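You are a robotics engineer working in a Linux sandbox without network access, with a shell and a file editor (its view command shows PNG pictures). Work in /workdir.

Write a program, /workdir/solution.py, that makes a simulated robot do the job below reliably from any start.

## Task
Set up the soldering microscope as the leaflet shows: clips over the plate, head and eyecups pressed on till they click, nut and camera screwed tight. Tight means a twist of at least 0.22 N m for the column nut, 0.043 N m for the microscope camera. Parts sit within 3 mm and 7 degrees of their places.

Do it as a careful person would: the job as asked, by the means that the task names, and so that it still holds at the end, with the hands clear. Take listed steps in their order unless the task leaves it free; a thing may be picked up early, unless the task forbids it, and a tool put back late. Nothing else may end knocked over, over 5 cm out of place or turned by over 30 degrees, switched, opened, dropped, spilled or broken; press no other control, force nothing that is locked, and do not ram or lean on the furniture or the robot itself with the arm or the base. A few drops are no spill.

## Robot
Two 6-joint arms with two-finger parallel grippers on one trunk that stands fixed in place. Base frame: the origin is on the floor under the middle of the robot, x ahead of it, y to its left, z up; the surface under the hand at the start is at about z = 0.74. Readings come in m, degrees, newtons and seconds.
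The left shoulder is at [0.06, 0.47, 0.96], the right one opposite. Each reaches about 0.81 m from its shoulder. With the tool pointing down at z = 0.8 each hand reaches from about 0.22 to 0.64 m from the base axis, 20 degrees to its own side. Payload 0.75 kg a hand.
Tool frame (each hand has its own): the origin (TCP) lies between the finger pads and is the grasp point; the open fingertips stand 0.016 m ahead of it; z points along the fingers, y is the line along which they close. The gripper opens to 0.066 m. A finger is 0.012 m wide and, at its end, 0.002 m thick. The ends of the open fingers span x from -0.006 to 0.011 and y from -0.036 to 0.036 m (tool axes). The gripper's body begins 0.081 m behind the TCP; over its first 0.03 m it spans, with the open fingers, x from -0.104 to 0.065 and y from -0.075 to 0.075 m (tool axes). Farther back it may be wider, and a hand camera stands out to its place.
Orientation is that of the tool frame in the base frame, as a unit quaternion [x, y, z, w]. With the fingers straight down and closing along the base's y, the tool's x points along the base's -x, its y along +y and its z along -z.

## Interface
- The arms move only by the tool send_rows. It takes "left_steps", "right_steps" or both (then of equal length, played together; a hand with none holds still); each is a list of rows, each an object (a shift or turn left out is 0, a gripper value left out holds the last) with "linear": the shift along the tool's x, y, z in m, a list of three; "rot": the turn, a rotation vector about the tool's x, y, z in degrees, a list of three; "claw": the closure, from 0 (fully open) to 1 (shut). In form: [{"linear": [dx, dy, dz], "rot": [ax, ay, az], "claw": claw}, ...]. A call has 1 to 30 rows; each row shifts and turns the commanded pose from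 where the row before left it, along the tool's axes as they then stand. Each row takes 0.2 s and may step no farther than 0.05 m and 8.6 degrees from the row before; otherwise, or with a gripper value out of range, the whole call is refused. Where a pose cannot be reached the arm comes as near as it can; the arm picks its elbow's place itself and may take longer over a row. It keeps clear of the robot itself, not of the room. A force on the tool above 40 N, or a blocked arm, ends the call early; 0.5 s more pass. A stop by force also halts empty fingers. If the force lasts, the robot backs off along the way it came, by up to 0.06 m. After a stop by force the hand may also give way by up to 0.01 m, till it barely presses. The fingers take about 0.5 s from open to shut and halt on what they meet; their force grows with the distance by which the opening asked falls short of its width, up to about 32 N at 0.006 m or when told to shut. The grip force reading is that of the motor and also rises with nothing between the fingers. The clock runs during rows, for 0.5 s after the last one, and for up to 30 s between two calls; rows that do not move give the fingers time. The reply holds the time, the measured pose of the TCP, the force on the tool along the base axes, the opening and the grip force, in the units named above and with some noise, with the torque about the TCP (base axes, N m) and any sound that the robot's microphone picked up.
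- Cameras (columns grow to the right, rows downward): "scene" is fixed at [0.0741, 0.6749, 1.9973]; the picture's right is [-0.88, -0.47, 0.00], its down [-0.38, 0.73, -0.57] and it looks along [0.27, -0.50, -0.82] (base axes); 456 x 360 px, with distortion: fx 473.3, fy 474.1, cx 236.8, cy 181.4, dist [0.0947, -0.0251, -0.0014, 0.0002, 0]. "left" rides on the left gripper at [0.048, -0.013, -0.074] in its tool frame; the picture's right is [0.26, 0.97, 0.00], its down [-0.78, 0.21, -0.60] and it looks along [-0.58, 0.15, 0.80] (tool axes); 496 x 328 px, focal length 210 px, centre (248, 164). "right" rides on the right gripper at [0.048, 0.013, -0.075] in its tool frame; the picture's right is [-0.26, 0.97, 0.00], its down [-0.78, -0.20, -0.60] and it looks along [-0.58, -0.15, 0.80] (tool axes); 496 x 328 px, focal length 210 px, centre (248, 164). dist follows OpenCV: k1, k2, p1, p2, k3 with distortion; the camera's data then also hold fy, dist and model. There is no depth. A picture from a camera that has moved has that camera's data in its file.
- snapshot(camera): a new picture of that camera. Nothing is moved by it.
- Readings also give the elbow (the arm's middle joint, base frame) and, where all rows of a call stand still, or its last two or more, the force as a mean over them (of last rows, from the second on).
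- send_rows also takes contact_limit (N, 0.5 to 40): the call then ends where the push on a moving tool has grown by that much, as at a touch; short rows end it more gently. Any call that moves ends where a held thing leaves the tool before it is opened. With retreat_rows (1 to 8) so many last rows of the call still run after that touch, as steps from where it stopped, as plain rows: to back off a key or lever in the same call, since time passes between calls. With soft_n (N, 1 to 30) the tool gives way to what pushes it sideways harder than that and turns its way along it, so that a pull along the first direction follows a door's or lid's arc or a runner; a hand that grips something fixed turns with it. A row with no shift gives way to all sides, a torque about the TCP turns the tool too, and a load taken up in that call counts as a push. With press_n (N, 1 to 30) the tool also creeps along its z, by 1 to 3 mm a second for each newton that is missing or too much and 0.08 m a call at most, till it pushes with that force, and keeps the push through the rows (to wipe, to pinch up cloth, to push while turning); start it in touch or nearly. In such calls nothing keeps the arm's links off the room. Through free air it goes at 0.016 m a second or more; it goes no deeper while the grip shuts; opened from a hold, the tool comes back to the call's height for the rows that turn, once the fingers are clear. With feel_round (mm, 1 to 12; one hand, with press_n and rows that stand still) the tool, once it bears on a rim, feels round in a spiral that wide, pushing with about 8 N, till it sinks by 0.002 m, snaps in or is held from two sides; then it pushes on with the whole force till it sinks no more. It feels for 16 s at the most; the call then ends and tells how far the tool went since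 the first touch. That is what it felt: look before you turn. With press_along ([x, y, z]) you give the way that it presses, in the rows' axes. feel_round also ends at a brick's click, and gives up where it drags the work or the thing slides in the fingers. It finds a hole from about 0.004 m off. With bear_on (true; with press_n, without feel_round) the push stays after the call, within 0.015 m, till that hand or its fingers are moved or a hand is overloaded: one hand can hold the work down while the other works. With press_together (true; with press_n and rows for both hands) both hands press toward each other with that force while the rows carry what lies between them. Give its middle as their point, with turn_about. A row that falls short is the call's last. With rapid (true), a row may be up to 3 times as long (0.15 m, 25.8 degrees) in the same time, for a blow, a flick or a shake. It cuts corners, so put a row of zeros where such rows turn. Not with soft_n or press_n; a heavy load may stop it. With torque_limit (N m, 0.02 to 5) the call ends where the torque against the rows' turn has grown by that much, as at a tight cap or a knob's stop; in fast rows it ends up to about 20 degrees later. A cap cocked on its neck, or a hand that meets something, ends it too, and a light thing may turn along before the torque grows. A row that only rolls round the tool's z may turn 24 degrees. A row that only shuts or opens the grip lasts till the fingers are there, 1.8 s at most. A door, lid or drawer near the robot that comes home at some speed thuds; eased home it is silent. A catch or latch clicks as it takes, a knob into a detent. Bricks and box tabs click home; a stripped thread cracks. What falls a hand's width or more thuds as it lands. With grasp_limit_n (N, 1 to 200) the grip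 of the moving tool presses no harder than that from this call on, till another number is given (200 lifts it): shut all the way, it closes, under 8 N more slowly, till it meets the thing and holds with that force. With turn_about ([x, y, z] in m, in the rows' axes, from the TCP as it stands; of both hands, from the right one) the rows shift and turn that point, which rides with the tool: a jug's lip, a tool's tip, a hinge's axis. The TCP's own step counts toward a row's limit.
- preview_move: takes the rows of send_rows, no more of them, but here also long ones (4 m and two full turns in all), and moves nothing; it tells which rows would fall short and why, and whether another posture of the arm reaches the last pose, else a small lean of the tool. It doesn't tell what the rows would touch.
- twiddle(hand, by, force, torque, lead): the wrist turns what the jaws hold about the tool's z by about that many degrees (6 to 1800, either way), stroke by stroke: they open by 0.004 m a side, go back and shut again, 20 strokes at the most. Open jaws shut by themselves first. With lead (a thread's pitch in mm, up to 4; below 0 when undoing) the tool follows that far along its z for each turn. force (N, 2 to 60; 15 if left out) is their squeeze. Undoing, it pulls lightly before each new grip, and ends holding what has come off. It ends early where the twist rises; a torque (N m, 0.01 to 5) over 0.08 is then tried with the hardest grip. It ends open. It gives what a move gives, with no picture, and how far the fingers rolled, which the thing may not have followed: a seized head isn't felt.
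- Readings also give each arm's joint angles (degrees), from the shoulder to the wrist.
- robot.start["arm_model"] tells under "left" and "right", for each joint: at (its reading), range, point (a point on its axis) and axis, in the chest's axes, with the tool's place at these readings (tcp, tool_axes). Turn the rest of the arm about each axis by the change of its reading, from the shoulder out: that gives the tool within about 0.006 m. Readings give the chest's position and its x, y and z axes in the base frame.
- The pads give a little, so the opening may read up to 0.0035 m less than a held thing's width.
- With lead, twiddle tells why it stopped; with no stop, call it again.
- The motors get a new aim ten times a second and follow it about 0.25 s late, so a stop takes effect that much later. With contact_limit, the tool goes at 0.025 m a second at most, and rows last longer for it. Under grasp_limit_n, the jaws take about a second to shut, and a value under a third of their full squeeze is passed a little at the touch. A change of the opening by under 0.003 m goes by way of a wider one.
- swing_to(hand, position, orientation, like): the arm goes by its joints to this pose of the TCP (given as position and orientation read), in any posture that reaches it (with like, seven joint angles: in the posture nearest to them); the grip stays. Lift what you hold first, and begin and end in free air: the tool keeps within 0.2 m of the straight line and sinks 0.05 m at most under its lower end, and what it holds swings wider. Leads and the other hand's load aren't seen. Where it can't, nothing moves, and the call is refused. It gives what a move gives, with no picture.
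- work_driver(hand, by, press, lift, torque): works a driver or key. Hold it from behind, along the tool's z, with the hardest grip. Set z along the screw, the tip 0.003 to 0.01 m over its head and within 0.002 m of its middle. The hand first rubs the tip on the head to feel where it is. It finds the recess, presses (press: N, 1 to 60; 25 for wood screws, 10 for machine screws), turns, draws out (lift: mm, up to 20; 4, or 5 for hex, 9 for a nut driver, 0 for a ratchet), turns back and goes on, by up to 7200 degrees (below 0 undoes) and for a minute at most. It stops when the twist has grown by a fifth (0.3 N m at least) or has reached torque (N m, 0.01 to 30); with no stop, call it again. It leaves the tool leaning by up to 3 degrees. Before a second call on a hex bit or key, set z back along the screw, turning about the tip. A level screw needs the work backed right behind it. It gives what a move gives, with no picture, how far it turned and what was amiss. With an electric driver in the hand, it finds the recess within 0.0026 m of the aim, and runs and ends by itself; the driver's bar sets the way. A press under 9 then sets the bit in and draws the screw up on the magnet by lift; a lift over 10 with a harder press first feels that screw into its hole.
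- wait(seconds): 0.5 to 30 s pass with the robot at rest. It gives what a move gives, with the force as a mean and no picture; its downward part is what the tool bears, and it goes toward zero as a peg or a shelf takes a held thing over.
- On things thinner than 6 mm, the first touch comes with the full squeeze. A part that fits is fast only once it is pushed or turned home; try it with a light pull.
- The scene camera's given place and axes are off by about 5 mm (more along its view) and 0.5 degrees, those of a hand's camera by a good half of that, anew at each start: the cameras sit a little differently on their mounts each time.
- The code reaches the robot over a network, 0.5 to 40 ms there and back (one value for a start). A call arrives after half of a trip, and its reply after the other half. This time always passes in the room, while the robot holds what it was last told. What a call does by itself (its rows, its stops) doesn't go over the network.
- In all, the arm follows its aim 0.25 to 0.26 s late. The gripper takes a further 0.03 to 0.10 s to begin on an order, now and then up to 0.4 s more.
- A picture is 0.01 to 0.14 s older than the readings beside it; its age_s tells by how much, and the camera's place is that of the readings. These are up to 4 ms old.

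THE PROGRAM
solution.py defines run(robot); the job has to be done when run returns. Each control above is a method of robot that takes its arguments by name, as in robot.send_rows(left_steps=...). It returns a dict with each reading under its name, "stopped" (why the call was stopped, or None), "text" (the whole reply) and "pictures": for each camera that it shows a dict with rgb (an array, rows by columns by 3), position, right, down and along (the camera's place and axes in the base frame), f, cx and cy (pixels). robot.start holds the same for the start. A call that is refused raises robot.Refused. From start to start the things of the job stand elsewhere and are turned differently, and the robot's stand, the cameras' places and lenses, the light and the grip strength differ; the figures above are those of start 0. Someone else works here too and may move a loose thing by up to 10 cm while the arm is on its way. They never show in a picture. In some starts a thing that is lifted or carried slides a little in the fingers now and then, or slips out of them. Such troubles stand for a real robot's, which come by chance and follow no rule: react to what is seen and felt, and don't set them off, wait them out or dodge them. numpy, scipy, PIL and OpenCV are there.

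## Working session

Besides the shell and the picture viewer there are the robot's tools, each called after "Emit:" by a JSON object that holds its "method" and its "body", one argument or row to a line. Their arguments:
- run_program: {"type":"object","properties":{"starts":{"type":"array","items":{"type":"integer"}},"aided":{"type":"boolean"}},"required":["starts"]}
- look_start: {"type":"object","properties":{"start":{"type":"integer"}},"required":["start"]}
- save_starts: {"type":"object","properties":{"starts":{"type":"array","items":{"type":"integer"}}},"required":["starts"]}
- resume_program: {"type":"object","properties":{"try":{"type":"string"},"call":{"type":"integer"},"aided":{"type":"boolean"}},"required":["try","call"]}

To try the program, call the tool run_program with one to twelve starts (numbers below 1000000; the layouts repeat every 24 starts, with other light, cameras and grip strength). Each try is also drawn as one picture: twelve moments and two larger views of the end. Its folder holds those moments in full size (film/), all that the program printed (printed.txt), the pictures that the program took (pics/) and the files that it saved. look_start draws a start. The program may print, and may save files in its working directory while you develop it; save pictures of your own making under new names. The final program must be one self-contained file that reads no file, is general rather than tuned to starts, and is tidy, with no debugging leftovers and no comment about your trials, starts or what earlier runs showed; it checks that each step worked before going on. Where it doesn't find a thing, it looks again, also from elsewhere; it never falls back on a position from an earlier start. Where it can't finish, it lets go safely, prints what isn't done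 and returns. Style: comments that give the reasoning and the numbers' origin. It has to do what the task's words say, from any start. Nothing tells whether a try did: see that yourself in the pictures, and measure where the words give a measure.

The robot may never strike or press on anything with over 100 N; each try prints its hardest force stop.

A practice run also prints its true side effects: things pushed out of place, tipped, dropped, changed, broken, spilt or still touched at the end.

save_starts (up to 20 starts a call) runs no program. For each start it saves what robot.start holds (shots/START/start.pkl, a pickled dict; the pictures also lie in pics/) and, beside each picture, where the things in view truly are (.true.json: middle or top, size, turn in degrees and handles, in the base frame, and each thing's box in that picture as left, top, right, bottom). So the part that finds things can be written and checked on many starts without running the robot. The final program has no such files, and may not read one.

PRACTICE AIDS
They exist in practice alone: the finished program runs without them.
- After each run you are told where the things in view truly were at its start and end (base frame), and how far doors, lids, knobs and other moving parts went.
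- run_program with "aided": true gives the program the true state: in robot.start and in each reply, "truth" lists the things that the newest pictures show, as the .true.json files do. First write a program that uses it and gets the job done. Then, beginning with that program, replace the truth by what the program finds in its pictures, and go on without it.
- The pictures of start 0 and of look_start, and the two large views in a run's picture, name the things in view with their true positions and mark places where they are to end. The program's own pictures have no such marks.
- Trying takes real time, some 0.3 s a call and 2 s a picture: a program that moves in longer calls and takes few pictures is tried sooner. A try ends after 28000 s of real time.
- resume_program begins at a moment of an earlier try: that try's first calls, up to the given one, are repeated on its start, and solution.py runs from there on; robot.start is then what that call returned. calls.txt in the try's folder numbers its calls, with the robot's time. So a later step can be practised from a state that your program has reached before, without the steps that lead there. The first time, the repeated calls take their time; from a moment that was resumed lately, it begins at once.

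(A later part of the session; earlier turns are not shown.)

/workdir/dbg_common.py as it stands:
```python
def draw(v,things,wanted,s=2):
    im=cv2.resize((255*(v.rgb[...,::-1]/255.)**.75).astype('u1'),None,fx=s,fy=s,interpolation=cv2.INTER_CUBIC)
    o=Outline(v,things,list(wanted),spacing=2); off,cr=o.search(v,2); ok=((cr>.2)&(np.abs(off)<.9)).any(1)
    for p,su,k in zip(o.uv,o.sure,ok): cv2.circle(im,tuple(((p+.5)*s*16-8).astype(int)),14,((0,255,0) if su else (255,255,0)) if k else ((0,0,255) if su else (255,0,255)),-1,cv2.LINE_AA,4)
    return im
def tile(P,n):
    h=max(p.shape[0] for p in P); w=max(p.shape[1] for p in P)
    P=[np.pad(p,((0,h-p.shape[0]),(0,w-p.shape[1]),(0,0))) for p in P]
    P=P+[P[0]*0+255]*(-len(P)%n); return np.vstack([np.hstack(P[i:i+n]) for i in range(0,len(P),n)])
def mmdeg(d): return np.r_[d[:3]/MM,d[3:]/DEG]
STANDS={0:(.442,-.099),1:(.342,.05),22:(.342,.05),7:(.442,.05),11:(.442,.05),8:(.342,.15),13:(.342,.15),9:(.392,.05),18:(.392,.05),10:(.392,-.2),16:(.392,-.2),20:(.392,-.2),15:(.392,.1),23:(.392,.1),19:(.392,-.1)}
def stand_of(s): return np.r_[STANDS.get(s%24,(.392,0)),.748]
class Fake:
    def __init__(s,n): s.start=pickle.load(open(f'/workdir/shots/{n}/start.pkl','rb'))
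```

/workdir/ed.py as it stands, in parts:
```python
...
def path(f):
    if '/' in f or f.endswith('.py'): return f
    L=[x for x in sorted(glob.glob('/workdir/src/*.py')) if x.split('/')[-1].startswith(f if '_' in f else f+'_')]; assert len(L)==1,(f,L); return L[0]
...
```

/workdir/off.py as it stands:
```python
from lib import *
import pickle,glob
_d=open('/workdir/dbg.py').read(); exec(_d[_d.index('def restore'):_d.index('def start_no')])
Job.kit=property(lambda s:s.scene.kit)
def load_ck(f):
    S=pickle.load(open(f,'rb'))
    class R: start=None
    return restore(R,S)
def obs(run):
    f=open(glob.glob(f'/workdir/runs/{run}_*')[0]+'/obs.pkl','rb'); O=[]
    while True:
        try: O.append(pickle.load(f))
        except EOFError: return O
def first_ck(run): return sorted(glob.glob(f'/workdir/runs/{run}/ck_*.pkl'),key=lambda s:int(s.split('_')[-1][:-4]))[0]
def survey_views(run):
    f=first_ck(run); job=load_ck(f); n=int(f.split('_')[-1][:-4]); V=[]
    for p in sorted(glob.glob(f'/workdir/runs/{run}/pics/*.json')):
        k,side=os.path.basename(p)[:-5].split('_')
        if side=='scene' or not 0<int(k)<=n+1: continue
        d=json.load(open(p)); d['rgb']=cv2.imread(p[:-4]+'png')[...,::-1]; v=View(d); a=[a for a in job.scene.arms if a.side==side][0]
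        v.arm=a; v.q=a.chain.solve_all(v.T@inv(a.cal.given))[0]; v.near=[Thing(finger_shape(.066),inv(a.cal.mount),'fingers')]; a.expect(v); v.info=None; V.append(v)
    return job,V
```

Emit:
{"method": "run_program", "body": {
  "starts": [132,133,134,135,136,137,138,139,140,141,142,143]
}}

```text
start 132: the program ran to its end; ended at 1326 s after 908 calls; force stops 0; side effects: none; picture: runs/066_start132/film.png
truly, at the start (base frame, m): stage plate middle [0.27, 0.193, 0.753], turned -42.0 degrees; stage clip middle [0.348, 0.326, 0.753], turned 89.0 degrees; stage clip middle [0.267, 0.351, 0.753], turned 164.0 degrees; long spacer middle [0.602, -0.092, 0.757], turned 178.0 degrees; focus arm middle [0.444, 0.236, 0.773], turned -90.0 degrees; red collar middle [0.28, 0.442, 0.746], turned -108.0 degrees; ring light middle [0.382, 0.437, 0.754], turned -159.0 degrees; zoom body middle [0.426, -0.16, 0.793], turned 16.0 degrees; eyepiece middle [0.323, -0.164, 0.773], turned -16.0 degrees; eyepiece middle [0.577, -0.25, 0.765], turned -47.0 degrees; camera adapter middle [0.386, -0.443, 0.768], turned 85.0 degrees; column nut middle [0.499, 0.366, 0.756], turned 166.0 degrees; microscope head middle [0.445, -0.287, 0.784], turned 100.0 degrees; eyecup middle [0.251, -0.134, 0.756], turned -2.0 degrees; eyecup middle [0.546, -0.003, 0.753], turned -162.0 degrees; microscope camera middle [0.284, -0.332, 0.769], turned 80.0 degrees
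truly, at the end (base frame, m): stage plate middle [0.353, 0.003, 0.773], turned 47.0 degrees; stage clip middle [0.37, -0.031, 0.776], turned -154.0 degrees; stage clip middle [0.371, 0.036, 0.776], turned -24.0 degrees; long spacer middle [0.458, 0.002, 0.819], turned 180.0 degrees; focus arm middle [0.4, 0.002, 0.882], turned -91.0 degrees; red collar middle [0.458, 0.001, 0.913], turned -1.0 degrees; ring light middle [0.353, 0.003, 0.865], turned 161.0 degrees; zoom body middle [0.359, 0.003, 0.891], turned -92.0 degrees; eyepiece middle [0.32, 0.036, 0.996], turned 10.0 degrees; eyepiece middle [0.317, -0.026, 0.996], turned 76.0 degrees; camera adapter middle [0.363, 0.003, 0.994], turned -165.0 degrees; column nut middle [0.458, 0.002, 0.927], turned 99.0 degrees; microscope head middle [0.344, 0.004, 0.964], turned -92.0 degrees; eyecup middle [0.304, -0.026, 1.019], turned -48.0 degrees; eyecup middle [0.307, 0.036, 1.019], turned -84.0 degrees; microscope camera middle [0.363, 0.003, 1.038], turned 91.0 degrees
Trying again: the stage clip slipped out of the fingers.
The microscope is set up.

start 133: the program ran to its end; ended at 1624 s after 1086 calls; force stops 0; side effects: none; picture: runs/066_start133/film.png
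truly, at the start (base frame, m): stage plate middle [0.25, 0.339, 0.753], turned -118.0 degrees; stage clip middle [0.432, 0.319, 0.753], turned 126.0 degrees; long spacer middle [0.523, 0.205, 0.777], turned 147.0 degrees; focus arm middle [0.394, 0.386, 0.773], turned -90.0 degrees; red collar middle [0.433, 0.606, 0.746], turned 34.0 degrees; ring light middle [0.458, 0.466, 0.762], turned -91.0 degrees; zoom body middle [0.558, 0.017, 0.785], turned 50.0 degrees; eyepiece middle [0.308, -0.076, 0.773], turned 77.0 degrees; eyepiece middle [0.221, 0.027, 0.773], turned -105.0 degrees; camera adapter middle [0.29, 0.012, 0.776], turned -144.0 degrees; column nut middle [0.358, 0.588, 0.748], turned -3.0 degrees; microscope head middle [0.41, -0.131, 0.784], turned -86.0 degrees; eyecup middle [0.37, -0.214, 0.756], turned 168.0 degrees; eyecup middle [0.289, -0.199, 0.756], turned 165.0 degrees; microscope camera middle [0.568, -0.081, 0.761], turned -59.0 degrees; microscope stand middle [0.342, 0.151, 0.84], turned -90.0 degrees
truly, at the end (base frame, m): stage plate middle [0.304, 0.15, 0.773], turned -155.0 degrees; stage clip middle [0.321, 0.116, 0.776], turned -155.0 degrees; stage clip middle [0.321, 0.184, 0.776], turned -28.0 degrees; long spacer middle [0.409, 0.149, 0.819], turned 179.0 degrees; focus arm middle [0.351, 0.15, 0.882], turned -91.0 degrees; red collar middle [0.409, 0.149, 0.913], turned -1.0 degrees; ring light middle [0.304, 0.151, 0.865], turned -135.0 degrees; zoom body middle [0.31, 0.151, 0.891], turned -93.0 degrees; eyepiece middle [0.268, 0.122, 0.996], turned -8.0 degrees; eyepiece middle [0.27, 0.183, 0.996], turned 161.0 degrees; camera adapter middle [0.314, 0.151, 0.994], turned 1.0 degrees; column nut middle [0.409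, 0.149, 0.927], turned -160.0 degrees; microscope head middle [0.295, 0.152, 0.964], turned -92.0 degrees; eyecup middle [0.257, 0.184, 1.019], turned -2.0 degrees; eyecup middle [0.255, 0.122, 1.019], turned -79.0 degrees; microscope camera middle [0.314, 0.151, 1.038], turned 90.0 degrees
Trying again: the left arm fell short.
Trying again: the left arm fell short.
Trying again: the fingers missed the stage clip.
Trying again: the stage clip is not where it was.
The microscope is set up.

start 134: the program ran to its end; ended at 1449 s after 1013 calls; force stops 0; side effects: none; picture: runs/066_start134/film.png
truly, at the start (base frame, m): stage plate middle [0.266, 0.379, 0.753], turned -33.0 degrees; stage clip middle [0.253, 0.204, 0.757], turned 6.0 degrees; stage clip middle [0.293, 0.311, 0.753], turned -107.0 degrees; long spacer middle [0.376, 0.145, 0.785], turned -61.0 degrees; focus arm middle [0.444, 0.236, 0.773], turned -90.0 degrees; red collar middle [0.577, 0.031, 0.746], turned -112.0 degrees; ring light middle [0.388, 0.379, 0.762], turned 11.0 degrees; zoom body middle [0.599, -0.137, 0.785], turned 163.0 degrees; eyepiece middle [0.453, -0.14, 0.773], turned -145.0 degrees; eyepiece middle [0.474, -0.26, 0.773], turned -89.0 degrees; camera adapter middle [0.331, -0.211, 0.776], turned 167.0 degrees; column nut middle [0.513, 0.138, 0.756], turned 154.0 degrees; microscope head middle [0.455, -0.367, 0.784], turned -58.0 degrees; eyecup middle [0.383, -0.202, 0.756], turned 72.0 degrees; eyecup middle [0.67, -0.224, 0.748], turned 129.0 degrees; microscope camera middle [0.343, -0.378, 0.769], turned 80.0 degrees
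truly, at the end (base frame, m): stage plate middle [0.353, 0.001, 0.773], turned -159.0 degrees; stage clip middle [0.37, -0.033, 0.776], turned -153.0 degrees; long spacer middle [0.458, 0.001, 0.819], turned -180.0 degrees; focus arm middle [0.4, 0.001, 0.882], turned -91.0 degrees; red collar middle [0.459, 0.001, 0.913], turned -1.0 degrees; ring light middle [0.353, 0.002, 0.865], turned -28.0 degrees; zoom body middle [0.359, 0.002, 0.891], turned -92.0 degrees; eyepiece middle [0.32, 0.034, 0.996], turned -127.0 degrees; eyepiece middle [0.318, -0.028, 0.996], turned -50.0 degrees; camera adapter middle [0.363, 0.002, 0.994], turned -9.0 degrees; column nut middle [0.458, 0.001, 0.927], turned 10.0 degrees; microscope head middle [0.344, 0.003, 0.964], turned -92.0 degrees; eyecup middle [0.307, 0.035, 1.019], turned 23.0 degrees; eyecup middle [0.305, -0.027, 1.019], turned -85.0 degrees; microscope camera middle [0.363, 0.002, 1.038], turned -92.0 degrees
truly, parts that move: return box right front ear turns from 90 (shut) to 0 (open) degrees: -0 at the start, -0 to -0 on the way, -0 at the end
Trying again: the left arm was stopped: stopped in row 4 (left hand): the held thing left the tool; the commanded pose is now the measured one.
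Trying again: the fingers do not get round the stage clip.
Trying again: the fingers do not get round the red collar.
The microscope is set up.

start 135: the program ran to its end; ended at 1568 s after 1090 calls; force stops 0; side effects: none; picture: runs/066_start135/film.png
truly, at the start (base frame, m): stage plate middle [0.321, 0.501, 0.75], turned -20.0 degrees; stage clip middle [0.488, 0.255, 0.753], turned 125.0 degrees; stage clip middle [0.231, 0.424, 0.745], turned 94.0 degrees; long spacer middle [0.325, 0.29, 0.785], turned -123.0 degrees; focus arm middle [0.444, 0.336, 0.773], turned -90.0 degrees; red collar middle [0.429, 0.254, 0.754], turned -42.0 degrees; ring light middle [0.402, 0.426, 0.762], turned -90.0 degrees; zoom body middle [0.615, -0.059, 0.766], turned -71.0 degrees; eyepiece middle [0.314, -0.065, 0.773], turned 12.0 degrees; eyepiece middle [0.318, -0.39, 0.755], turned 155.0 degrees; camera adapter middle [0.486, -0.183, 0.776], turned 146.0 degrees; column nut middle [0.492, 0.436, 0.756], turned -90.0 degrees; microscope head middle [0.607, -0.126, 0.776], turned -154.0 degrees; eyecup middle [0.243, 0.067, 0.755], turned 97.0 degrees; eyecup middle [0.566, 0.137, 0.748], turned -55.0 degrees; microscope camera middle [0.473, -0.275, 0.769], turned -139.0 degrees
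truly, at the end (base frame, m): stage plate middle [0.353, 0.101, 0.773], turned -113.0 degrees; stage clip middle [0.37, 0.135, 0.776], turned -26.0 degrees; stage clip middle [0.368, 0.067, 0.776], turned -152.0 degrees; long spacer middle [0.458, 0.101, 0.819], turned -1.0 degrees; focus arm middle [0.399, 0.101, 0.882], turned -91.0 degrees; red collar middle [0.458, 0.1, 0.913], turned -1.0 degrees; ring light middle [0.352, 0.102, 0.865], turned -123.0 degrees; zoom body middle [0.358, 0.103, 0.891], turned -93.0 degrees; eyepiece middle [0.316, 0.074, 0.996], turned 13.0 degrees; eyepiece middle [0.32, 0.136, 0.996], turned -118.0 degrees; camera adapter middle [0.362, 0.102, 0.994], turned -174.0 degrees; column nut middle [0.458, 0.1, 0.927], turned 101.0 degrees; microscope head middle [0.343, 0.104, 0.964], turned -93.0 degrees; eyecup middle [0.307, 0.137, 1.019], turned 92.0 degrees; eyecup middle [0.303, 0.075, 1.019], turned -156.0 degrees; microscope camera middle [0.362, 0.102, 1.038], turned -89.0 degrees
Trying again: the fingers do not get round the stage clip.
Trying again: the stage clip slipped out of the fingers.
Trying again: the zoom body lies otherwise than it seemed to.
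Trying again: the zoom body lies otherwise than it seemed to.
The microscope is set up.

start 136: the program ran to its end; ended at 1480 s after 998 calls; force stops 0; side effects: none; picture: runs/066_start136/film.png
truly, at the start (base frame, m): stage plate middle [0.265, 0.019, 0.753], turned 118.0 degrees; stage clip middle [0.512, 0.239, 0.745], turned -104.0 degrees; stage clip middle [0.278, 0.118, 0.753], turned 126.0 degrees; long spacer middle [0.599, -0.175, 0.757], turned 81.0 degrees; focus arm middle [0.444, 0.036, 0.773], turned -90.0 degrees; red collar middle [0.543, -0.232, 0.752], turned 175.0 degrees; ring light middle [0.44, 0.243, 0.754], turned 179.0 degrees; zoom body middle [0.449, -0.056, 0.793], turned 44.0 degrees; eyepiece middle [0.41, -0.321, 0.773], turned -73.0 degrees; eyepiece middle [0.354, -0.463, 0.773], turned 74.0 degrees; camera adapter middle [0.267, -0.554, 0.776], turned 48.0 degrees; column nut middle [0.438, 0.111, 0.756], turned -150.0 degrees; microscope head middle [0.423, -0.572, 0.784], turned 4.0 degrees; eyecup middle [0.596, -0.401, 0.748], turned 137.0 degrees; eyecup middle [0.409, -0.45, 0.756], turned -2.0 degrees; microscope camera middle [0.577, -0.56, 0.761], turned 22.0 degrees
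truly, at the end (base frame, m): stage plate middle [0.352, -0.198, 0.773], turned 87.0 degrees; stage clip middle [0.369, -0.232, 0.776], turned -155.0 degrees; stage clip middle [0.368, -0.164, 0.776], turned -28.0 degrees; long spacer middle [0.456, -0.198, 0.819], turned -1.0 degrees; focus arm middle [0.398, -0.198, 0.882], turned -91.0 degrees; red collar middle [0.457, -0.199, 0.913], turned 179.0 degrees; ring light middle [0.351, -0.197, 0.865], turned 63.0 degrees; zoom body middle [0.357, -0.197, 0.891], turned -92.0 degrees; eyepiece middle [0.317, -0.165, 0.996], turned 40.0 degrees; eyepiece middle [0.315, -0.227, 0.996], turned 169.0 degrees; camera adapter middle [0.361, -0.197, 0.994], turned 156.0 degrees; column nut middle [0.456, -0.198, 0.927], turned 151.0 degrees; microscope head middle [0.342, -0.197, 0.964], turned -91.0 degrees; eyecup middle [0.302, -0.227, 1.019], turned 174.0 degrees; eyecup middle [0.304, -0.165, 1.019], turned 52.0 degrees; microscope camera middle [0.361, -0.197, 1.038], turned 91.0 degrees
Trying again: something has been put beside the stage clip.
Trying again: the fingers do not get round the focus arm.
Trying again: the fingers do not get round the red collar.
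The microscope is set up.

start 137: the program ran to its end; ended at 1589 s after 1106 calls; force stops 0; side effects: none; picture: runs/066_start137/film.png
truly, at the start (base frame, m): stage plate middle [0.267, 0.151, 0.753], turned -168.0 degrees; stage clip middle [0.351, 0.302, 0.753], turned -89.0 degrees; stage clip middle [0.363, 0.116, 0.753], turned -32.0 degrees; long spacer middle [0.303, 0.445, 0.757], turned 38.0 degrees; focus arm middle [0.444, 0.236, 0.773], turned -90.0 degrees; red collar middle [0.427, -0.133, 0.754], turned 39.0 degrees; ring light middle [0.472, 0.348, 0.762], turned 160.0 degrees; zoom body middle [0.628, -0.149, 0.764], turned -90.0 degrees; eyepiece middle [0.311, -0.293, 0.773], turned -51.0 degrees; eyepiece middle [0.458, -0.195, 0.773], turned -132.0 degrees; camera adapter middle [0.262, -0.198, 0.776], turned -7.0 degrees; column nut middle [0.381, 0.459, 0.748], turned -31.0 degrees; microscope head middle [0.493, -0.341, 0.784], turned 149.0 degrees; eyecup middle [0.546, 0.023, 0.753], turned -147.0 degrees; eyecup middle [0.364, -0.354, 0.756], turned 73.0 degrees; microscope camera middle [0.358, -0.162, 0.769], turned -17.0 degrees
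truly, at the end (base frame, m): stage plate middle [0.353, 0.001, 0.773], turned -87.0 degrees; focus arm middle [0.4, 0.001, 0.882], turned -90.0 degrees; red collar middle [0.458, 0.001, 0.913], turned -2.0 degrees; zoom body middle [0.359, 0.001, 0.891], turned -91.0 degrees; eyepiece middle [0.318, 0.033, 0.996], turned -19.0 degrees; eyepiece middle [0.318, -0.029, 0.996], turned 167.0 degrees; camera adapter middle [0.363, 0.002, 0.994], turned 161.0 degrees; column nut middle [0.458, 0.001, 0.927], turned 10.0 degrees; microscope head middle [0.343, 0.002, 0.964], turned -90.0 degrees; eyecup middle [0.305, -0.029, 1.019], turned -146.0 degrees; eyecup middle [0.305, 0.033, 1.019], turned 74.0 degrees; microscope camera middle [0.363, 0.002, 1.038], turned -92.0 degrees
Trying again: as it is held now, the stage clip leaves no room for the hand.
Trying again: as it is held, the stage clip cannot be put there.
Trying again: something has been put beside the eyepiece.
The microscope is set up.

start 138: the program ran to its end; ended at 1355 s after 952 calls; force stops 0; side effects: none; picture: runs/066_start138/film.png
truly, at the start (base frame, m): stage plate middle [0.335, 0.189, 0.753], turned -75.0 degrees; stage clip middle [0.313, 0.259, 0.753], turned -53.0 degrees; long spacer middle [0.499, 0.5, 0.777], turned 113.0 degrees; focus arm middle [0.444, 0.286, 0.773], turned -90.0 degrees; red collar middle [0.443, 0.215, 0.754], turned 35.0 degrees; ring light middle [0.38, 0.442, 0.76], turned -159.0 degrees; zoom body middle [0.388, -0.082, 0.793], turned 72.0 degrees; eyepiece middle [0.32, -0.166, 0.773], turned -23.0 degrees; eyepiece middle [0.494, -0.319, 0.773], turned -4.0 degrees; camera adapter middle [0.27, -0.3, 0.776], turned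 118.0 degrees; column nut middle [0.476, 0.414, 0.756], turned -133.0 degrees; microscope head middle [0.491, -0.195, 0.784], turned -7.0 degrees; eyecup middle [0.646, -0.082, 0.748], turned -66.0 degrees; eyecup middle [0.428, -0.309, 0.756], turned -144.0 degrees; microscope camera middle [0.337, -0.375, 0.76], turned -169.0 degrees; microscope stand middle [0.392, 0.051, 0.84], turned -90.0 degrees
truly, at the end (base frame, m): focus arm middle [0.399, 0.052, 0.882], turned -91.0 degrees; red collar middle [0.457, 0.051, 0.913], turned 89.0 degrees; eyepiece middle [0.32, 0.087, 0.996], turned -5.0 degrees; eyepiece middle [0.315, 0.025, 0.996], turned 63.0 degrees; camera adapter middle [0.362, 0.053, 0.994], turned 172.0 degrees; column nut middle [0.457, 0.051, 0.927], turned 154.0 degrees; microscope head middle [0.343, 0.054, 0.964], turned -95.0 degrees; eyecup middle [0.307, 0.088, 1.019], turned 36.0 degrees; eyecup middle [0.302, 0.027, 1.019], turned -161.0 degrees; microscope camera middle [0.362, 0.053, 1.038], turned 92.0 degrees
Trying again: the focus arm is not where it was.
Trying again: the fingers do not get round the microscope camera.
The microscope is set up.

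start 139: the program ran to its end; ended at 1817 s after 1211 calls; force stops 0; side effects: none; picture: runs/066_start139/film.png
truly, at the start (base frame, m): stage plate middle [0.277, 0.035, 0.753], turned 117.0 degrees; stage clip middle [0.237, 0.113, 0.75], turned 13.0 degrees; stage clip middle [0.411, 0.081, 0.753], turned 178.0 degrees; long spacer middle [0.443, 0.031, 0.785], turned 152.0 degrees; focus arm middle [0.444, 0.136, 0.773], turned -90.0 degrees; red collar middle [0.368, 0.351, 0.746], turned 9.0 degrees; ring light middle [0.504, 0.31, 0.754], turned 143.0 degrees; zoom body middle [0.463, -0.339, 0.793], turned 143.0 degrees; eyepiece middle [0.58, -0.121, 0.765], turned -51.0 degrees; eyepiece middle [0.343, -0.471, 0.773], turned 102.0 degrees; camera adapter middle [0.437, -0.525, 0.755], turned 180.0 degrees; column nut middle [0.29, 0.205, 0.756], turned 138.0 degrees; microscope head middle [0.641, -0.306, 0.776], turned 37.0 degrees; eyecup middle [0.288, -0.469, 0.756], turned 122.0 degrees; eyecup middle [0.384, -0.248, 0.756], turned 82.0 degrees; microscope camera middle [0.571, -0.184, 0.761], turned -8.0 degrees
truly, at the end (base frame, m): stage plate middle [0.353, -0.097, 0.773], turned 176.0 degrees; stage clip middle [0.369, -0.063, 0.776], turned -26.0 degrees; stage clip middle [0.37, -0.131, 0.776], turned -155.0 degrees; long spacer middle [0.458, -0.098, 0.819], turned 90.0 degrees; focus arm middle [0.4, -0.097, 0.882], turned -90.0 degrees; red collar middle [0.458, -0.098, 0.913], turned 89.0 degrees; ring light middle [0.353, -0.097, 0.865], turned 68.0 degrees; zoom body middle [0.359, -0.097, 0.891], turned -92.0 degrees; eyepiece middle [0.318, -0.127, 0.996], turned 84.0 degrees; eyepiece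 middle [0.318, -0.065, 0.996], turned 83.0 degrees; camera adapter middle [0.363, -0.096, 0.994], turned 132.0 degrees; column nut middle [0.458, -0.098, 0.927], turned -174.0 degrees; microscope head middle [0.344, -0.096, 0.964], turned -90.0 degrees; eyecup middle [0.305, -0.127, 1.019], turned 124.0 degrees; eyecup middle [0.305, -0.065, 1.019], turned 110.0 degrees; microscope camera middle [0.363, -0.096, 1.038], turned 91.0 degrees
Trying again: the stage clip is not where it was.
Trying again: the fingers missed the stage clip.
Trying again: there is no room for the fingers beside the stage clip.
Trying again: the fingers do not get round the column nut.
Trying again: the fingers do not get round the column nut.
Trying again: the right arm was stopped: stopped (right hand): the held thing left the tool; the commanded pose is now the measured one.
Trying again: the camera adapter sticks.
The microscope is set up.

start 140: the program ran to its end; ended at 1565 s after 1055 calls; force stops 0; side effects: none; picture: runs/066_start140/film.png
truly, at the start (base frame, m): stage plate middle [0.291, -0.054, 0.753], turned 110.0 degrees; stage clip middle [0.527, 0.143, 0.753], turned -87.0 degrees; stage clip middle [0.353, 0.02, 0.753], turned -45.0 degrees; long spacer middle [0.509, -0.311, 0.785], turned 3.0 degrees; focus arm middle [0.46, 0.031, 0.773], turned 100.0 degrees; red collar middle [0.322, -0.322, 0.754], turned 72.0 degrees; ring light middle [0.313, 0.19, 0.76], turned 113.0 degrees; zoom body middle [0.579, -0.187, 0.785], turned -178.0 degrees; eyepiece middle [0.331, -0.692, 0.755], turned -1.0 degrees; eyepiece middle [0.323, -0.384, 0.773], turned -87.0 degrees; camera adapter middle [0.531, -0.572, 0.776], turned 35.0 degrees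; column nut middle [0.456, 0.185, 0.755], turned 29.0 degrees; microscope head middle [0.686, -0.363, 0.776], turned 168.0 degrees; eyecup middle [0.499, -0.088, 0.756], turned -178.0 degrees; eyecup middle [0.343, -0.441, 0.756], turned -38.0 degrees; microscope camera middle [0.386, -0.347, 0.769], turned -150.0 degrees
truly, at the end (base frame, m): stage plate middle [0.353, -0.198, 0.773], turned 90.0 degrees; stage clip middle [0.37, -0.164, 0.776], turned -27.0 degrees; stage clip middle [0.37, -0.232, 0.776], turned -154.0 degrees; long spacer middle [0.458, -0.198, 0.819], turned -90.0 degrees; focus arm middle [0.4, -0.198, 0.882], turned -90.0 degrees; red collar middle [0.458, -0.198, 0.913], turned 180.0 degrees; ring light middle [0.352, -0.197, 0.865], turned -31.0 degrees; zoom body middle [0.358, -0.197, 0.891], turned -92.0 degrees; eyepiece middle [0.317, -0.228, 0.996], turned 73.0 degrees; eyepiece middle [0.318, -0.166, 0.996], turned -40.0 degrees; camera adapter middle [0.362, -0.197, 0.994], turned 127.0 degrees; column nut middle [0.458, -0.198, 0.927], turned -167.0 degrees; microscope head middle [0.343, -0.197, 0.964], turned -90.0 degrees; eyecup middle [0.305, -0.166, 1.019], turned -101.0 degrees; eyecup middle [0.304, -0.228, 1.019], turned 11.0 degrees; microscope camera middle [0.362, -0.197, 1.038], turned -89.0 degrees
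Trying again: the stage clip is not where it was.
The microscope is set up.

start 141: the program ran to its end; ended at 1379 s after 963 calls; force stops 0; side effects: none; picture: runs/066_start141/film.png
truly, at the start (base frame, m): stage plate middle [0.271, 0.173, 0.753], turned -123.0 degrees; stage clip middle [0.38, 0.428, 0.745], turned 129.0 degrees; stage clip middle [0.341, 0.346, 0.753], turned -174.0 degrees; long spacer middle [0.441, 0.306, 0.785], turned 88.0 degrees; focus arm middle [0.444, 0.236, 0.773], turned -90.0 degrees; red collar middle [0.362, 0.12, 0.754], turned 84.0 degrees; ring light middle [0.501, 0.404, 0.759], turned 5.0 degrees; zoom body middle [0.579, -0.038, 0.785], turned 63.0 degrees; eyepiece middle [0.394, -0.205, 0.773], turned 71.0 degrees; eyepiece middle [0.317, -0.453, 0.765], turned -30.0 degrees; camera adapter middle [0.312, -0.267, 0.776], turned -132.0 degrees; column nut middle [0.492, 0.336, 0.756], turned -90.0 degrees; microscope head middle [0.394, -0.4, 0.781], turned 94.0 degrees; eyecup middle [0.589, 0.046, 0.748], turned -127.0 degrees; microscope camera middle [0.607, -0.118, 0.761], turned -96.0 degrees; microscope stand middle [0.392, 0.001, 0.84], turned -90.0 degrees
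truly, at the end (base frame, m): stage plate middle [0.353, 0.001, 0.773], turned -43.0 degrees; stage clip middle [0.369, -0.033, 0.776], turned -151.0 degrees; stage clip middle [0.369, 0.036, 0.776], turned -28.0 degrees; long spacer middle [0.458, 0.001, 0.819], turned 90.0 degrees; focus arm middle [0.4, 0.002, 0.882], turned -91.0 degrees; red collar middle [0.458, 0.001, 0.913], turned 89.0 degrees; ring light middle [0.352, 0.004, 0.865], turned -43.0 degrees; zoom body middle [0.359, 0.004, 0.891], turned -93.0 degrees; eyepiece middle [0.322, 0.038, 0.996], turned 147.0 degrees; eyepiece middle [0.315, -0.024, 0.996], turned -7.0 degrees; camera adapter middle [0.363, 0.003, 0.994], turned 68.0 degrees; column nut middle [0.458, 0.001, 0.927], turned 72.0 degrees; microscope head middle [0.344, 0.005, 0.964], turned -96.0 degrees; eyecup middle [0.302, -0.022, 1.019], turned 155.0 degrees; eyecup middle [0.309, 0.039, 1.019], turned 103.0 degrees; microscope camera middle [0.363, 0.003, 1.038], turned 92.0 degrees
Trying again: the stage clip lies otherwise than it seemed to.
Trying again: the stage clip lies otherwise than it seemed to.
Trying again: the stage clip sticks.
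The microscope is set up.

start 142: the program ran to its end; ended at 1359 s after 916 calls; force stops 0; side effects: none; picture: runs/066_start142/film.png
truly, at the start (base frame, m): stage plate middle [0.448, 0.19, 0.753], turned -103.0 degrees; stage clip middle [0.322, 0.386, 0.753], turned 58.0 degrees; stage clip middle [0.274, 0.188, 0.753], turned -88.0 degrees; long spacer middle [0.519, 0.064, 0.777], turned 129.0 degrees; focus arm middle [0.394, 0.286, 0.773], turned -90.0 degrees; red collar middle [0.387, 0.367, 0.754], turned 62.0 degrees; ring light middle [0.367, 0.484, 0.754], turned -118.0 degrees; zoom body middle [0.252, -0.303, 0.793], turned -3.0 degrees; eyepiece middle [0.584, -0.028, 0.765], turned -120.0 degrees; eyepiece middle [0.346, -0.273, 0.773], turned -157.0 degrees; camera adapter middle [0.237, -0.229, 0.776], turned -90.0 degrees; column nut middle [0.343, 0.2, 0.756], turned 7.0 degrees; microscope head middle [0.571, -0.178, 0.776], turned 94.0 degrees; eyecup middle [0.319, -0.067, 0.756], turned -150.0 degrees; eyecup middle [0.422, -0.317, 0.756], turned 172.0 degrees; microscope camera middle [0.287, -0.167, 0.769], turned -93.0 degrees
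truly, at the end (base frame, m): stage plate middle [0.303, 0.051, 0.773], turned -108.0 degrees; stage clip middle [0.319, 0.017, 0.776], turned -153.0 degrees; stage clip middle [0.32, 0.085, 0.776], turned -27.0 degrees; long spacer middle [0.408, 0.05, 0.819], turned 179.0 degrees; focus arm middle [0.35, 0.051, 0.882], turned -91.0 degrees; red collar middle [0.408, 0.05, 0.913], turned -1.0 degrees; ring light middle [0.303, 0.053, 0.865], turned -163.0 degrees; zoom body middle [0.309, 0.053, 0.891], turned -93.0 degrees; eyepiece middle [0.269, 0.022, 0.996], turned -14.0 degrees; eyepiece middle [0.269, 0.084, 0.996], turned -108.0 degrees; camera adapter middle [0.313, 0.053, 0.994], turned 161.0 degrees; column nut middle [0.408, 0.05, 0.927], turned -27.0 degrees; microscope head middle [0.294, 0.053, 0.964], turned -89.0 degrees; eyecup middle [0.255, 0.084, 1.019], turned -92.0 degrees; eyecup middle [0.256, 0.022, 1.019], turned -152.0 degrees; microscope camera middle [0.313, 0.053, 1.038], turned 92.0 degrees
The microscope is set up.

start 143: the program ran to its end; ended at 1404 s after 943 calls; force stops 0; side effects: none; picture: runs/066_start143/film.png
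truly, at the start (base frame, m): stage plate middle [0.302, 0.479, 0.753], turned -88.0 degrees; stage clip middle [0.407, 0.536, 0.745], turned 38.0 degrees; stage clip middle [0.249, 0.237, 0.753], turned 67.0 degrees; long spacer middle [0.573, 0.152, 0.777], turned -87.0 degrees; focus arm middle [0.444, 0.336, 0.773], turned -90.0 degrees; red collar middle [0.375, 0.217, 0.754], turned 155.0 degrees; ring light middle [0.278, 0.306, 0.762], turned 104.0 degrees; zoom body middle [0.527, -0.069, 0.793], turned -79.0 degrees; eyepiece middle [0.298, -0.025, 0.773], turned 95.0 degrees; eyepiece middle [0.457, -0.095, 0.773], turned 89.0 degrees; camera adapter middle [0.452, -0.327, 0.755], turned -1.0 degrees; column nut middle [0.502, 0.547, 0.748], turned -172.0 degrees; microscope head middle [0.603, -0.195, 0.776], turned 146.0 degrees; eyecup middle [0.27, -0.277, 0.756], turned -7.0 degrees; eyecup middle [0.249, -0.216, 0.756], turned -79.0 degrees; microscope camera middle [0.38, -0.17, 0.769], turned 14.0 degrees
truly, at the end (base frame, m): stage plate middle [0.353, 0.101, 0.773], turned -148.0 degrees; stage clip middle [0.37, 0.135, 0.776], turned -26.0 degrees; stage clip middle [0.37, 0.067, 0.776], turned -153.0 degrees; long spacer middle [0.458, 0.1, 0.819], turned -91.0 degrees; focus arm middle [0.4, 0.101, 0.882], turned -91.0 degrees; red collar middle [0.458, 0.1, 0.913], turned -1.0 degrees; ring light middle [0.353, 0.102, 0.865], turned 97.0 degrees; zoom body middle [0.359, 0.102, 0.891], turned -93.0 degrees; eyepiece middle [0.32, 0.135, 0.996], turned 93.0 degrees; eyepiece middle [0.316, 0.074, 0.996], turned 140.0 degrees; camera adapter middle [0.363, 0.102, 0.994], turned 155.0 degrees; column nut middle [0.458, 0.1, 0.927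], turned -25.0 degrees; microscope head middle [0.344, 0.103, 0.964], turned -94.0 degrees; eyecup middle [0.307, 0.136, 1.019], turned -109.0 degrees; eyecup middle [0.303, 0.074, 1.019], turned -127.0 degrees; microscope camera middle [0.363, 0.102, 1.038], turned -89.0 degrees
Trying again: the stage clip is not where it was.
Trying again: the fingers do not get round the column nut.
The microscope is set up.
```

```bash
cd /workdir && cp solution.py good_066.py && rm -rf src_066 && cp -r src src_066 && ls runs/066_start138 runs/066_start138/film && cat runs/066_start141/printed.txt
```

```text
runs/066_start138:
calls.txt
film
film.png
pics
printed.txt
solution.py

runs/066_start138/film:
00_0s.png
01_40s.png
02_83s.png
03_148s.png
04_232s.png
05_324s.png
06_453s.png
07_623s.png
08_853s.png
09_999s.png
10_1170s.png
11_1355s.png
Trying again: the stage clip lies otherwise than it seemed to.
Trying again: the stage clip lies otherwise than it seemed to.
Trying again: the stage clip sticks.
The microscope is set up.
```

View /workdir/runs/066_start138/film.png

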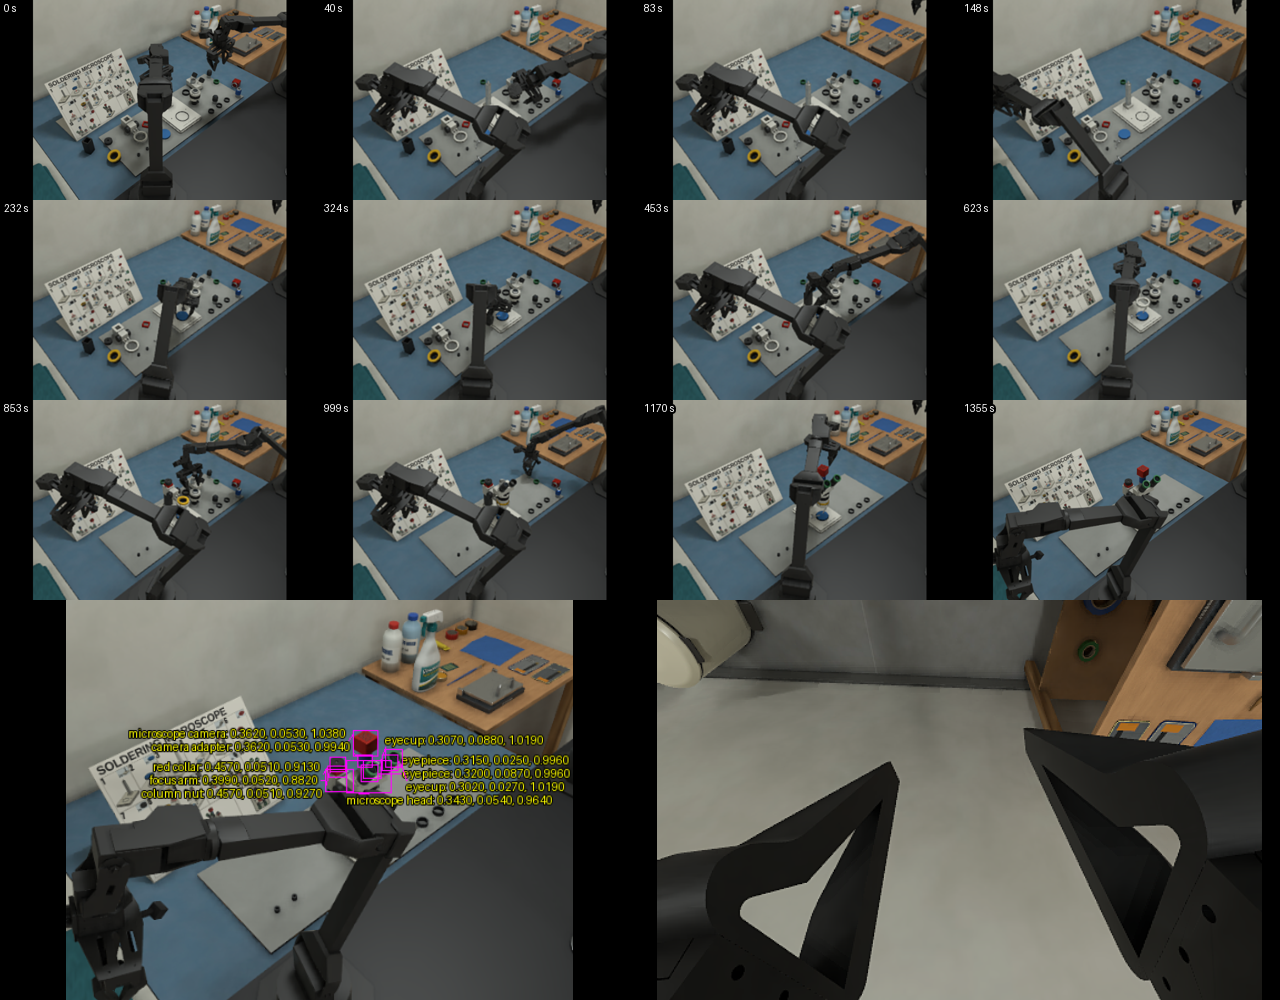

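```bash
cd /workdir && for s in 134 137 138; do echo $s; ls runs/066_start$s/pics | grep png | wc -l; ls runs/066_start$s/pics | grep scene.png | tr '\n' ' '; echo; ls runs/066_start$s/pics | grep png | tail -12 | tr '\n' ' '; echo; done; cat vo.py; grep -n "def park" -A22 src/*.py | head -60
```

```text
134
239
000_scene.png 006_scene.png 
935_right.png 939_right.png 941_right.png 946_right.png 949_right.png 951_right.png 955_right.png 959_right.png 965_left.png 967_left.png 974_left.png 987_left.png 
137
265
000_scene.png 006_scene.png 
954_right.png 957_right.png 960_right.png 964_right.png 969_left.png 971_left.png 978_left.png 982_left.png 984_left.png 987_left.png 990_left.png 994_left.png 
138
228
000_scene.png 006_scene.png 
892_left.png 899_left.png 901_left.png 908_left.png 921_left.png 935_left.png 948_left.png 961_left.png 975_left.png 988_left.png 995_left.png 996_left.png 
# vo.py RUN call call ... : raw picture and overlay of logged observations
from off import *
import sys
exec(open('dbg_common.py').read())
run=sys.argv[1]; ns=[int(a) for a in sys.argv[2:]]
f=open(f'/workdir/runs/{run}/obs.pkl','rb'); O=[]
while True:
    try: O.append(pickle.load(f))
    except EOFError: break
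cks=sorted(glob.glob(f'runs/{run}/ck_*.pkl'),key=lambda s:int(s.split('_')[-1][:-4]))
job=load_ck(cks[0]); sc=job.scene; K=job.kit
def setup(o):
    for p in K: p.fasten(None)
    sc.stand.T=o['stand']; sc.parts=[]
    for p,(T,ins,m) in zip(K,o['parts']):
        p.T=T
        if m: p.fasten(p.parent)
        if ins: sc.parts.append(p)
    v=View.__new__(View); v.rgb,v.f,v.centre,v.T,v.info,v.prior=[o[k] for k in('rgb','f','centre','T','info','prior')]; v.size=np.array(v.rgb.shape[1::-1])
    v.near=[Thing(finger_shape(o['opening']),inv(o['mount']),'fingers')]
    held=None if o['held'] is None else K[o['held']]
    if held: v.near.append(Thing(held.shape,inv(o['mount'])@o['hold']))
    return v,held
if __name__=='__main__':
    P=[]
    for o in O:
        if o['n'] in ns:
            v,held=setup(o)
            raw=cv2.resize((255*(v.rgb[...,::-1]/255.)**.6).astype('u1'),None,fx=3,fy=3,interpolation=cv2.INTER_CUBIC)
            im=draw(v,[t for t in sc.things if t is not held],[K[k] for k in o['loose']]+v.near[1:]+sc.marks+[p for p in sc.parts if p.mounted],3)
            P+=[raw[:750,350:1150],im[:750,350:1150]]
    cv2.imwrite('v/a.jpg',cv2.resize(tile(P,2 if len(P)<5 else 4),None,fx=1 if len(P)<5 else .6,fy=1 if len(P)<5 else .6,interpolation=cv2.INTER_AREA))
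src/g_arm.py:401:    def parked(self):
src/g_arm.py-402-        return np.abs(self.q - self.parking).max() < 4 * DEG
src/g_arm.py-403-
src/g_arm.py:404:    def park(self):
src/g_arm.py-405-        if not self.parked:
src/g_arm.py-406-            self.travel(self.parking)
```

```bash
cd /workdir && cat src/m_job.py
```

```text
# ---------------------------------------------------------------- the job

class Missing(Trouble):
    """A search of the whole bench has not found a part."""


MISHAPS = (Trouble, ValueError)                 # a picture with nothing in it can leave a fit without a solution


class Job:
    def __init__(self, robot):
        self.robot, self.rng, self.troubled = robot, np.random.default_rng(0), False
        self.scene = scene = Scene(np.round(robot.start["chest position"], 2))
        scene.arms = [Arm(robot, side, scene) for side in ("left", "right")]

    def survey(self):
        """Finds stand and parts; a part that is missed now is sought when its turn comes."""
        for last in (False, False, True):
            try:
                return find_parts(self.scene.kit, first_survey(self.robot, self.scene, self.rng), self.scene, self.rng, 4)
            except MISHAPS as trouble:
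                if last:
                    raise
                print(f"Looking again: {trouble}.")

    def found_in_seat(self, part):
        """A part that was lost at its seat may have stayed in it, or on its rim."""
        scene, last, results = self.scene, part.T, []
        turned = turn(EZ, heading((inv(part.seat) @ last)[:, 0]))
        tried = [last] + [part.seat @ shift(z=height) @ turned for height in (0, part.short or 6 * MM, min(part.entry, 25 * MM))]
        scene.parts.append(part)
        views = tour(scene, plan_survey(scene.arms, scene, apply(tried[1], part.skin[::16]), [], 3, (0.16, 0.24), self.rng))
        for part.T in tried:
            doubt = information(part.T, 2, (5, 5, 10), part.T[:3, :3] @ part.shape.middle)
            results.append((fit(views, scene.things, {part: doubt}, (), (7, 4, 2, 2))[part][0], part.T))
        share, part.T = max(results, key=lambda result: result[0])
        if share < 0.45:
            scene.parts.remove(part)
            part.T = last
            return False
        if part.shape is CAMERA:
            find_ring(part, views, scene)
        aside, up, tilt, _ = part.offset()
        if part.tight and aside < 2.5 * MM and tilt < 5 and -2 * MM < up < part.short + 2.5 * MM:
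            part.settle(up)                     # its thread may have caught, so it is not lifted again
        return True

    def seek(self, part):
        """Looks for a part round the place where it was last seen, then over the whole bench."""
        scene, spots = self.scene, bench_spots(self.scene)
        near = spots[np.linalg.norm((spots - part.middle)[:, :2], axis=1) < 0.14]
        for arm in scene.arms:
            if arm.opening < arm.WIDEST - 3 * MM:
                arm.grip(arm.WIDEST)
        aside, up, _, _ = part.offset()
        if aside < 25 * MM and -10 * MM < up < part.entry + 40 * MM and self.found_in_seat(part):
            return
        for places, count, rounds in ((near, 5, 2), (spots, 16, 4)):
            if len(places):
                views = tour(scene, plan_survey(scene.arms, scene, places, [], count, (0.2, 0.32), self.rng))
                if find_parts([part], views, scene, self.rng, rounds):
                    return
        raise Missing(f"the {part.name} is nowhere to be seen")

    def look_into(self, spot):
        """Finds out which of the parts that lay within 10 cm of a spot has come there."""
        scene = self.scene
        scene.looked_into.append(spot)
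        near = [part for part in scene.parts if not part.mounted and np.linalg.norm((part.middle - spot)[:2]) < 0.13 + part.shape.radius]
        places = np.vstack([spot + grid((-.03, .03), (-.03, .03), [.02]), *[part.middle for part in near]])
        views = tour(scene, plan_survey(scene.arms, scene, places, [], 6, (0.2, 0.32), self.rng))
        find_parts(near + [part for part in scene.kit if part not in scene.parts], views, scene, self.rng, 3)

    def put(self, arm, site, final):
        """Takes the held part to its seat or to a rest, lets go and checks where it stays."""
        part, placing = arm.held, Placing(arm, site, final)
        for other in self.scene.parts:          # handling one clip may swing the other
            other.done &= not other.shape is part.shape is CLIP
        if not (final and part.caught):
            placing.approach()
        if final and part.catch:
            placing.click()
        else:
            if site.exact:
                placing.enter()
            placing.lower()
        withdraw(arm)
        if not final:
            locate(arm, part)
        elif is_seated(arm, part):
            part.done = not part.tight and part.shape not in POINTERS
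        else:
            raise Trouble(f"the {part.name} is not in its place")

    def set_down(self, arm):
        """Frees a hand. What sticks in its catch is left there; what reaches no rest goes straight down, if the bench is free there."""
        part = arm.held
        if part.caught or arm.retried > 6 and sink(arm):
            withdraw(arm)
        else:
            self.put(arm, release_site(self.scene, arm, self.rng), False)
        forget(self.scene, part)

    def step(self, part, plan, shunned):
        """Does the next thing that a part needs, whatever state it is in. Returns whether the plan asks for no more."""
        scene = self.scene
        arm = next((arm for arm in scene.arms if arm.held is not None), None)
        if part.clicked:
            scene.parts = [other for other in scene.parts if other is not part]
            if not (self.found_in_seat(part) and part.offset()[0] < 5 * MM):
                raise Trouble(f"the {part.name} has clicked, but is not in its place")
            part.settle()
            part.done = True
        elif arm is not None:
            # After a mishap the same hold gets one more try; then the part is set down and looked at afresh.
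            arm.retried += 1
            if arm.held is part and arm.retried == 1 and arm.bound_for_seat:
                self.put(arm, seat_of(scene, part), True)
            else:
                self.set_down(arm)
        elif scene.unexplained:
            self.look_into(scene.unexplained.pop())
        elif part.mounted and part.tight:
            screw_home(scene, part)
        elif part.mounted:
            part.done = points_right(min(scene.arms, key=lambda arm: arm.parked), part, self.rng)
        elif part not in scene.parts:
            self.seek(part)
        else:
            move = plan(scene, part, self.rng, shunned)
            if move is None:
                return True
            shunned.append((move.arm, move.grasp))
            move.part.T, move.arm.bound_for_seat = move.part.T @ move.taken, move.final
            take(scene.use(move.arm), move.part, move.grasp)
            self.put(move.arm, move.target, move.final)
            shunned.clear()
        return part.done

    def recover(self):
        """Brings both hands into free air, and finds out whether they still hold what they did."""
        scene = self.scene
        for arm in sorted(scene.arms, key=lambda arm: arm.opening < 35 * MM):
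            if arm.held is not None and not arm.held.clicked:
                arm.call(self.robot.wait, seconds=1)
                try:
                    check_hold(arm, {}, 2)
                    lift_clear(arm)
                except Lost:
                    arm.grip(arm.WIDEST / 2)
            elif arm.engaged is not None:
                withdraw(arm)

    def look_again(self, part):
        """After repeated mishaps nothing is taken for granted: the stand may have slid, and a loose part is sought anew."""
        scene, stand = self.scene, self.scene.stand
        if any(arm.held is not None for arm in scene.arms):
            return
        views = tour(scene, plan_survey(scene.arms, scene, apply(stand.T, grid((-.09, .09), (-.07, .07), [.02])), [], 4,
                                        (0.26, 0.33), self.rng))
        for view in views:
            view.arm.expect(view)
        find_stand(scene, views, scene.things)
        if part in scene.parts and not part.mounted:
            forget(scene, part)

    def pursue(self, part, plan, steps):
        """Works on a part for so many steps at most. Each mishap is followed by a fresh start from what is seen."""
        shunned, mishaps = [], 0
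        while steps > 0:
            steps -= 1
            try:
                if self.troubled:
                    self.recover()
                    if mishaps and mishaps % 3 == 0:
                        self.look_again(part)
                self.troubled = False
                if self.step(part, plan, shunned):
                    return
            except MISHAPS as trouble:
                self.troubled, mishaps = True, mishaps + 1
                steps -= 6 * isinstance(trouble, Missing)           # such a search takes as long as seven other steps
                print(f"Trying again: {trouble}.")

    def assemble(self):
        for part in self.scene.parts[:]:
            self.pursue(part, fetching, 6)
        for _ in range(len(self.scene.kit) + 8):            # a clip's turn may come more than once
            for part in [part for part in self.scene.kit if not part.done][:1]:
                self.pursue(part, next_move, 30)
                if not part.done:
                    raise Trouble(f"the {part.name} cannot be brought to its place")

    def leave(self):
        """Lets go of everything where it can stay, and takes the hands clear, far out to the sides."""
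        for arm in self.scene.arms:
            arm.parking[0] *= 3
        for _ in range(8):
            try:
                self.recover()
                for arm in self.scene.arms:
                    if arm.held is not None:
                        arm.retried += 1
                        self.set_down(arm)
                return self.scene.use(None)
            except MISHAPS as trouble:
                print(f"While leaving: {trouble}.")


def run(robot):
    job = Job(robot)
    try:
        job.survey()
        job.assemble()
    except MISHAPS as trouble:
        print(f"Giving up: {trouble}.")
    job.leave()
    left = [part.name for part in job.scene.kit if not part.done]
    print("Not done: " + ", ".join(left) + "." if left else "The microscope is set up.")
```

```bash
cd /workdir && cat > lastpics.py <<'E'
import sys,glob,cv2,numpy as np,os
rows=[]
for r in sys.argv[1:]:
    fs=sorted(glob.glob(f'runs/{r}/pics/*.png'),key=lambda s:int(os.path.basename(s).split('_')[0]))
    fl=sorted(glob.glob(f'runs/{r}/film/*.png'))
    ims=[]
    for f in fl[-3:-1]:
        a=cv2.imread(f); h,w=a.shape[:2]
        a=a[int(h*.28):int(h*.72),int(w*.36):int(w*.86)]
        ims.append(cv2.resize(a,(496,328),interpolation=cv2.INTER_CUBIC))
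    for f in (fs[-4],fs[-1]): ims.append(cv2.imread(f))
    rows.append(np.hstack(ims))
a=np.vstack(rows); a=(255*(a/255.)**.7).astype('u1')
cv2.imwrite('v/a.jpg',a)
E
python lastpics.py 066_start134 066_start137 066_start138
```

```text
(no output)
```

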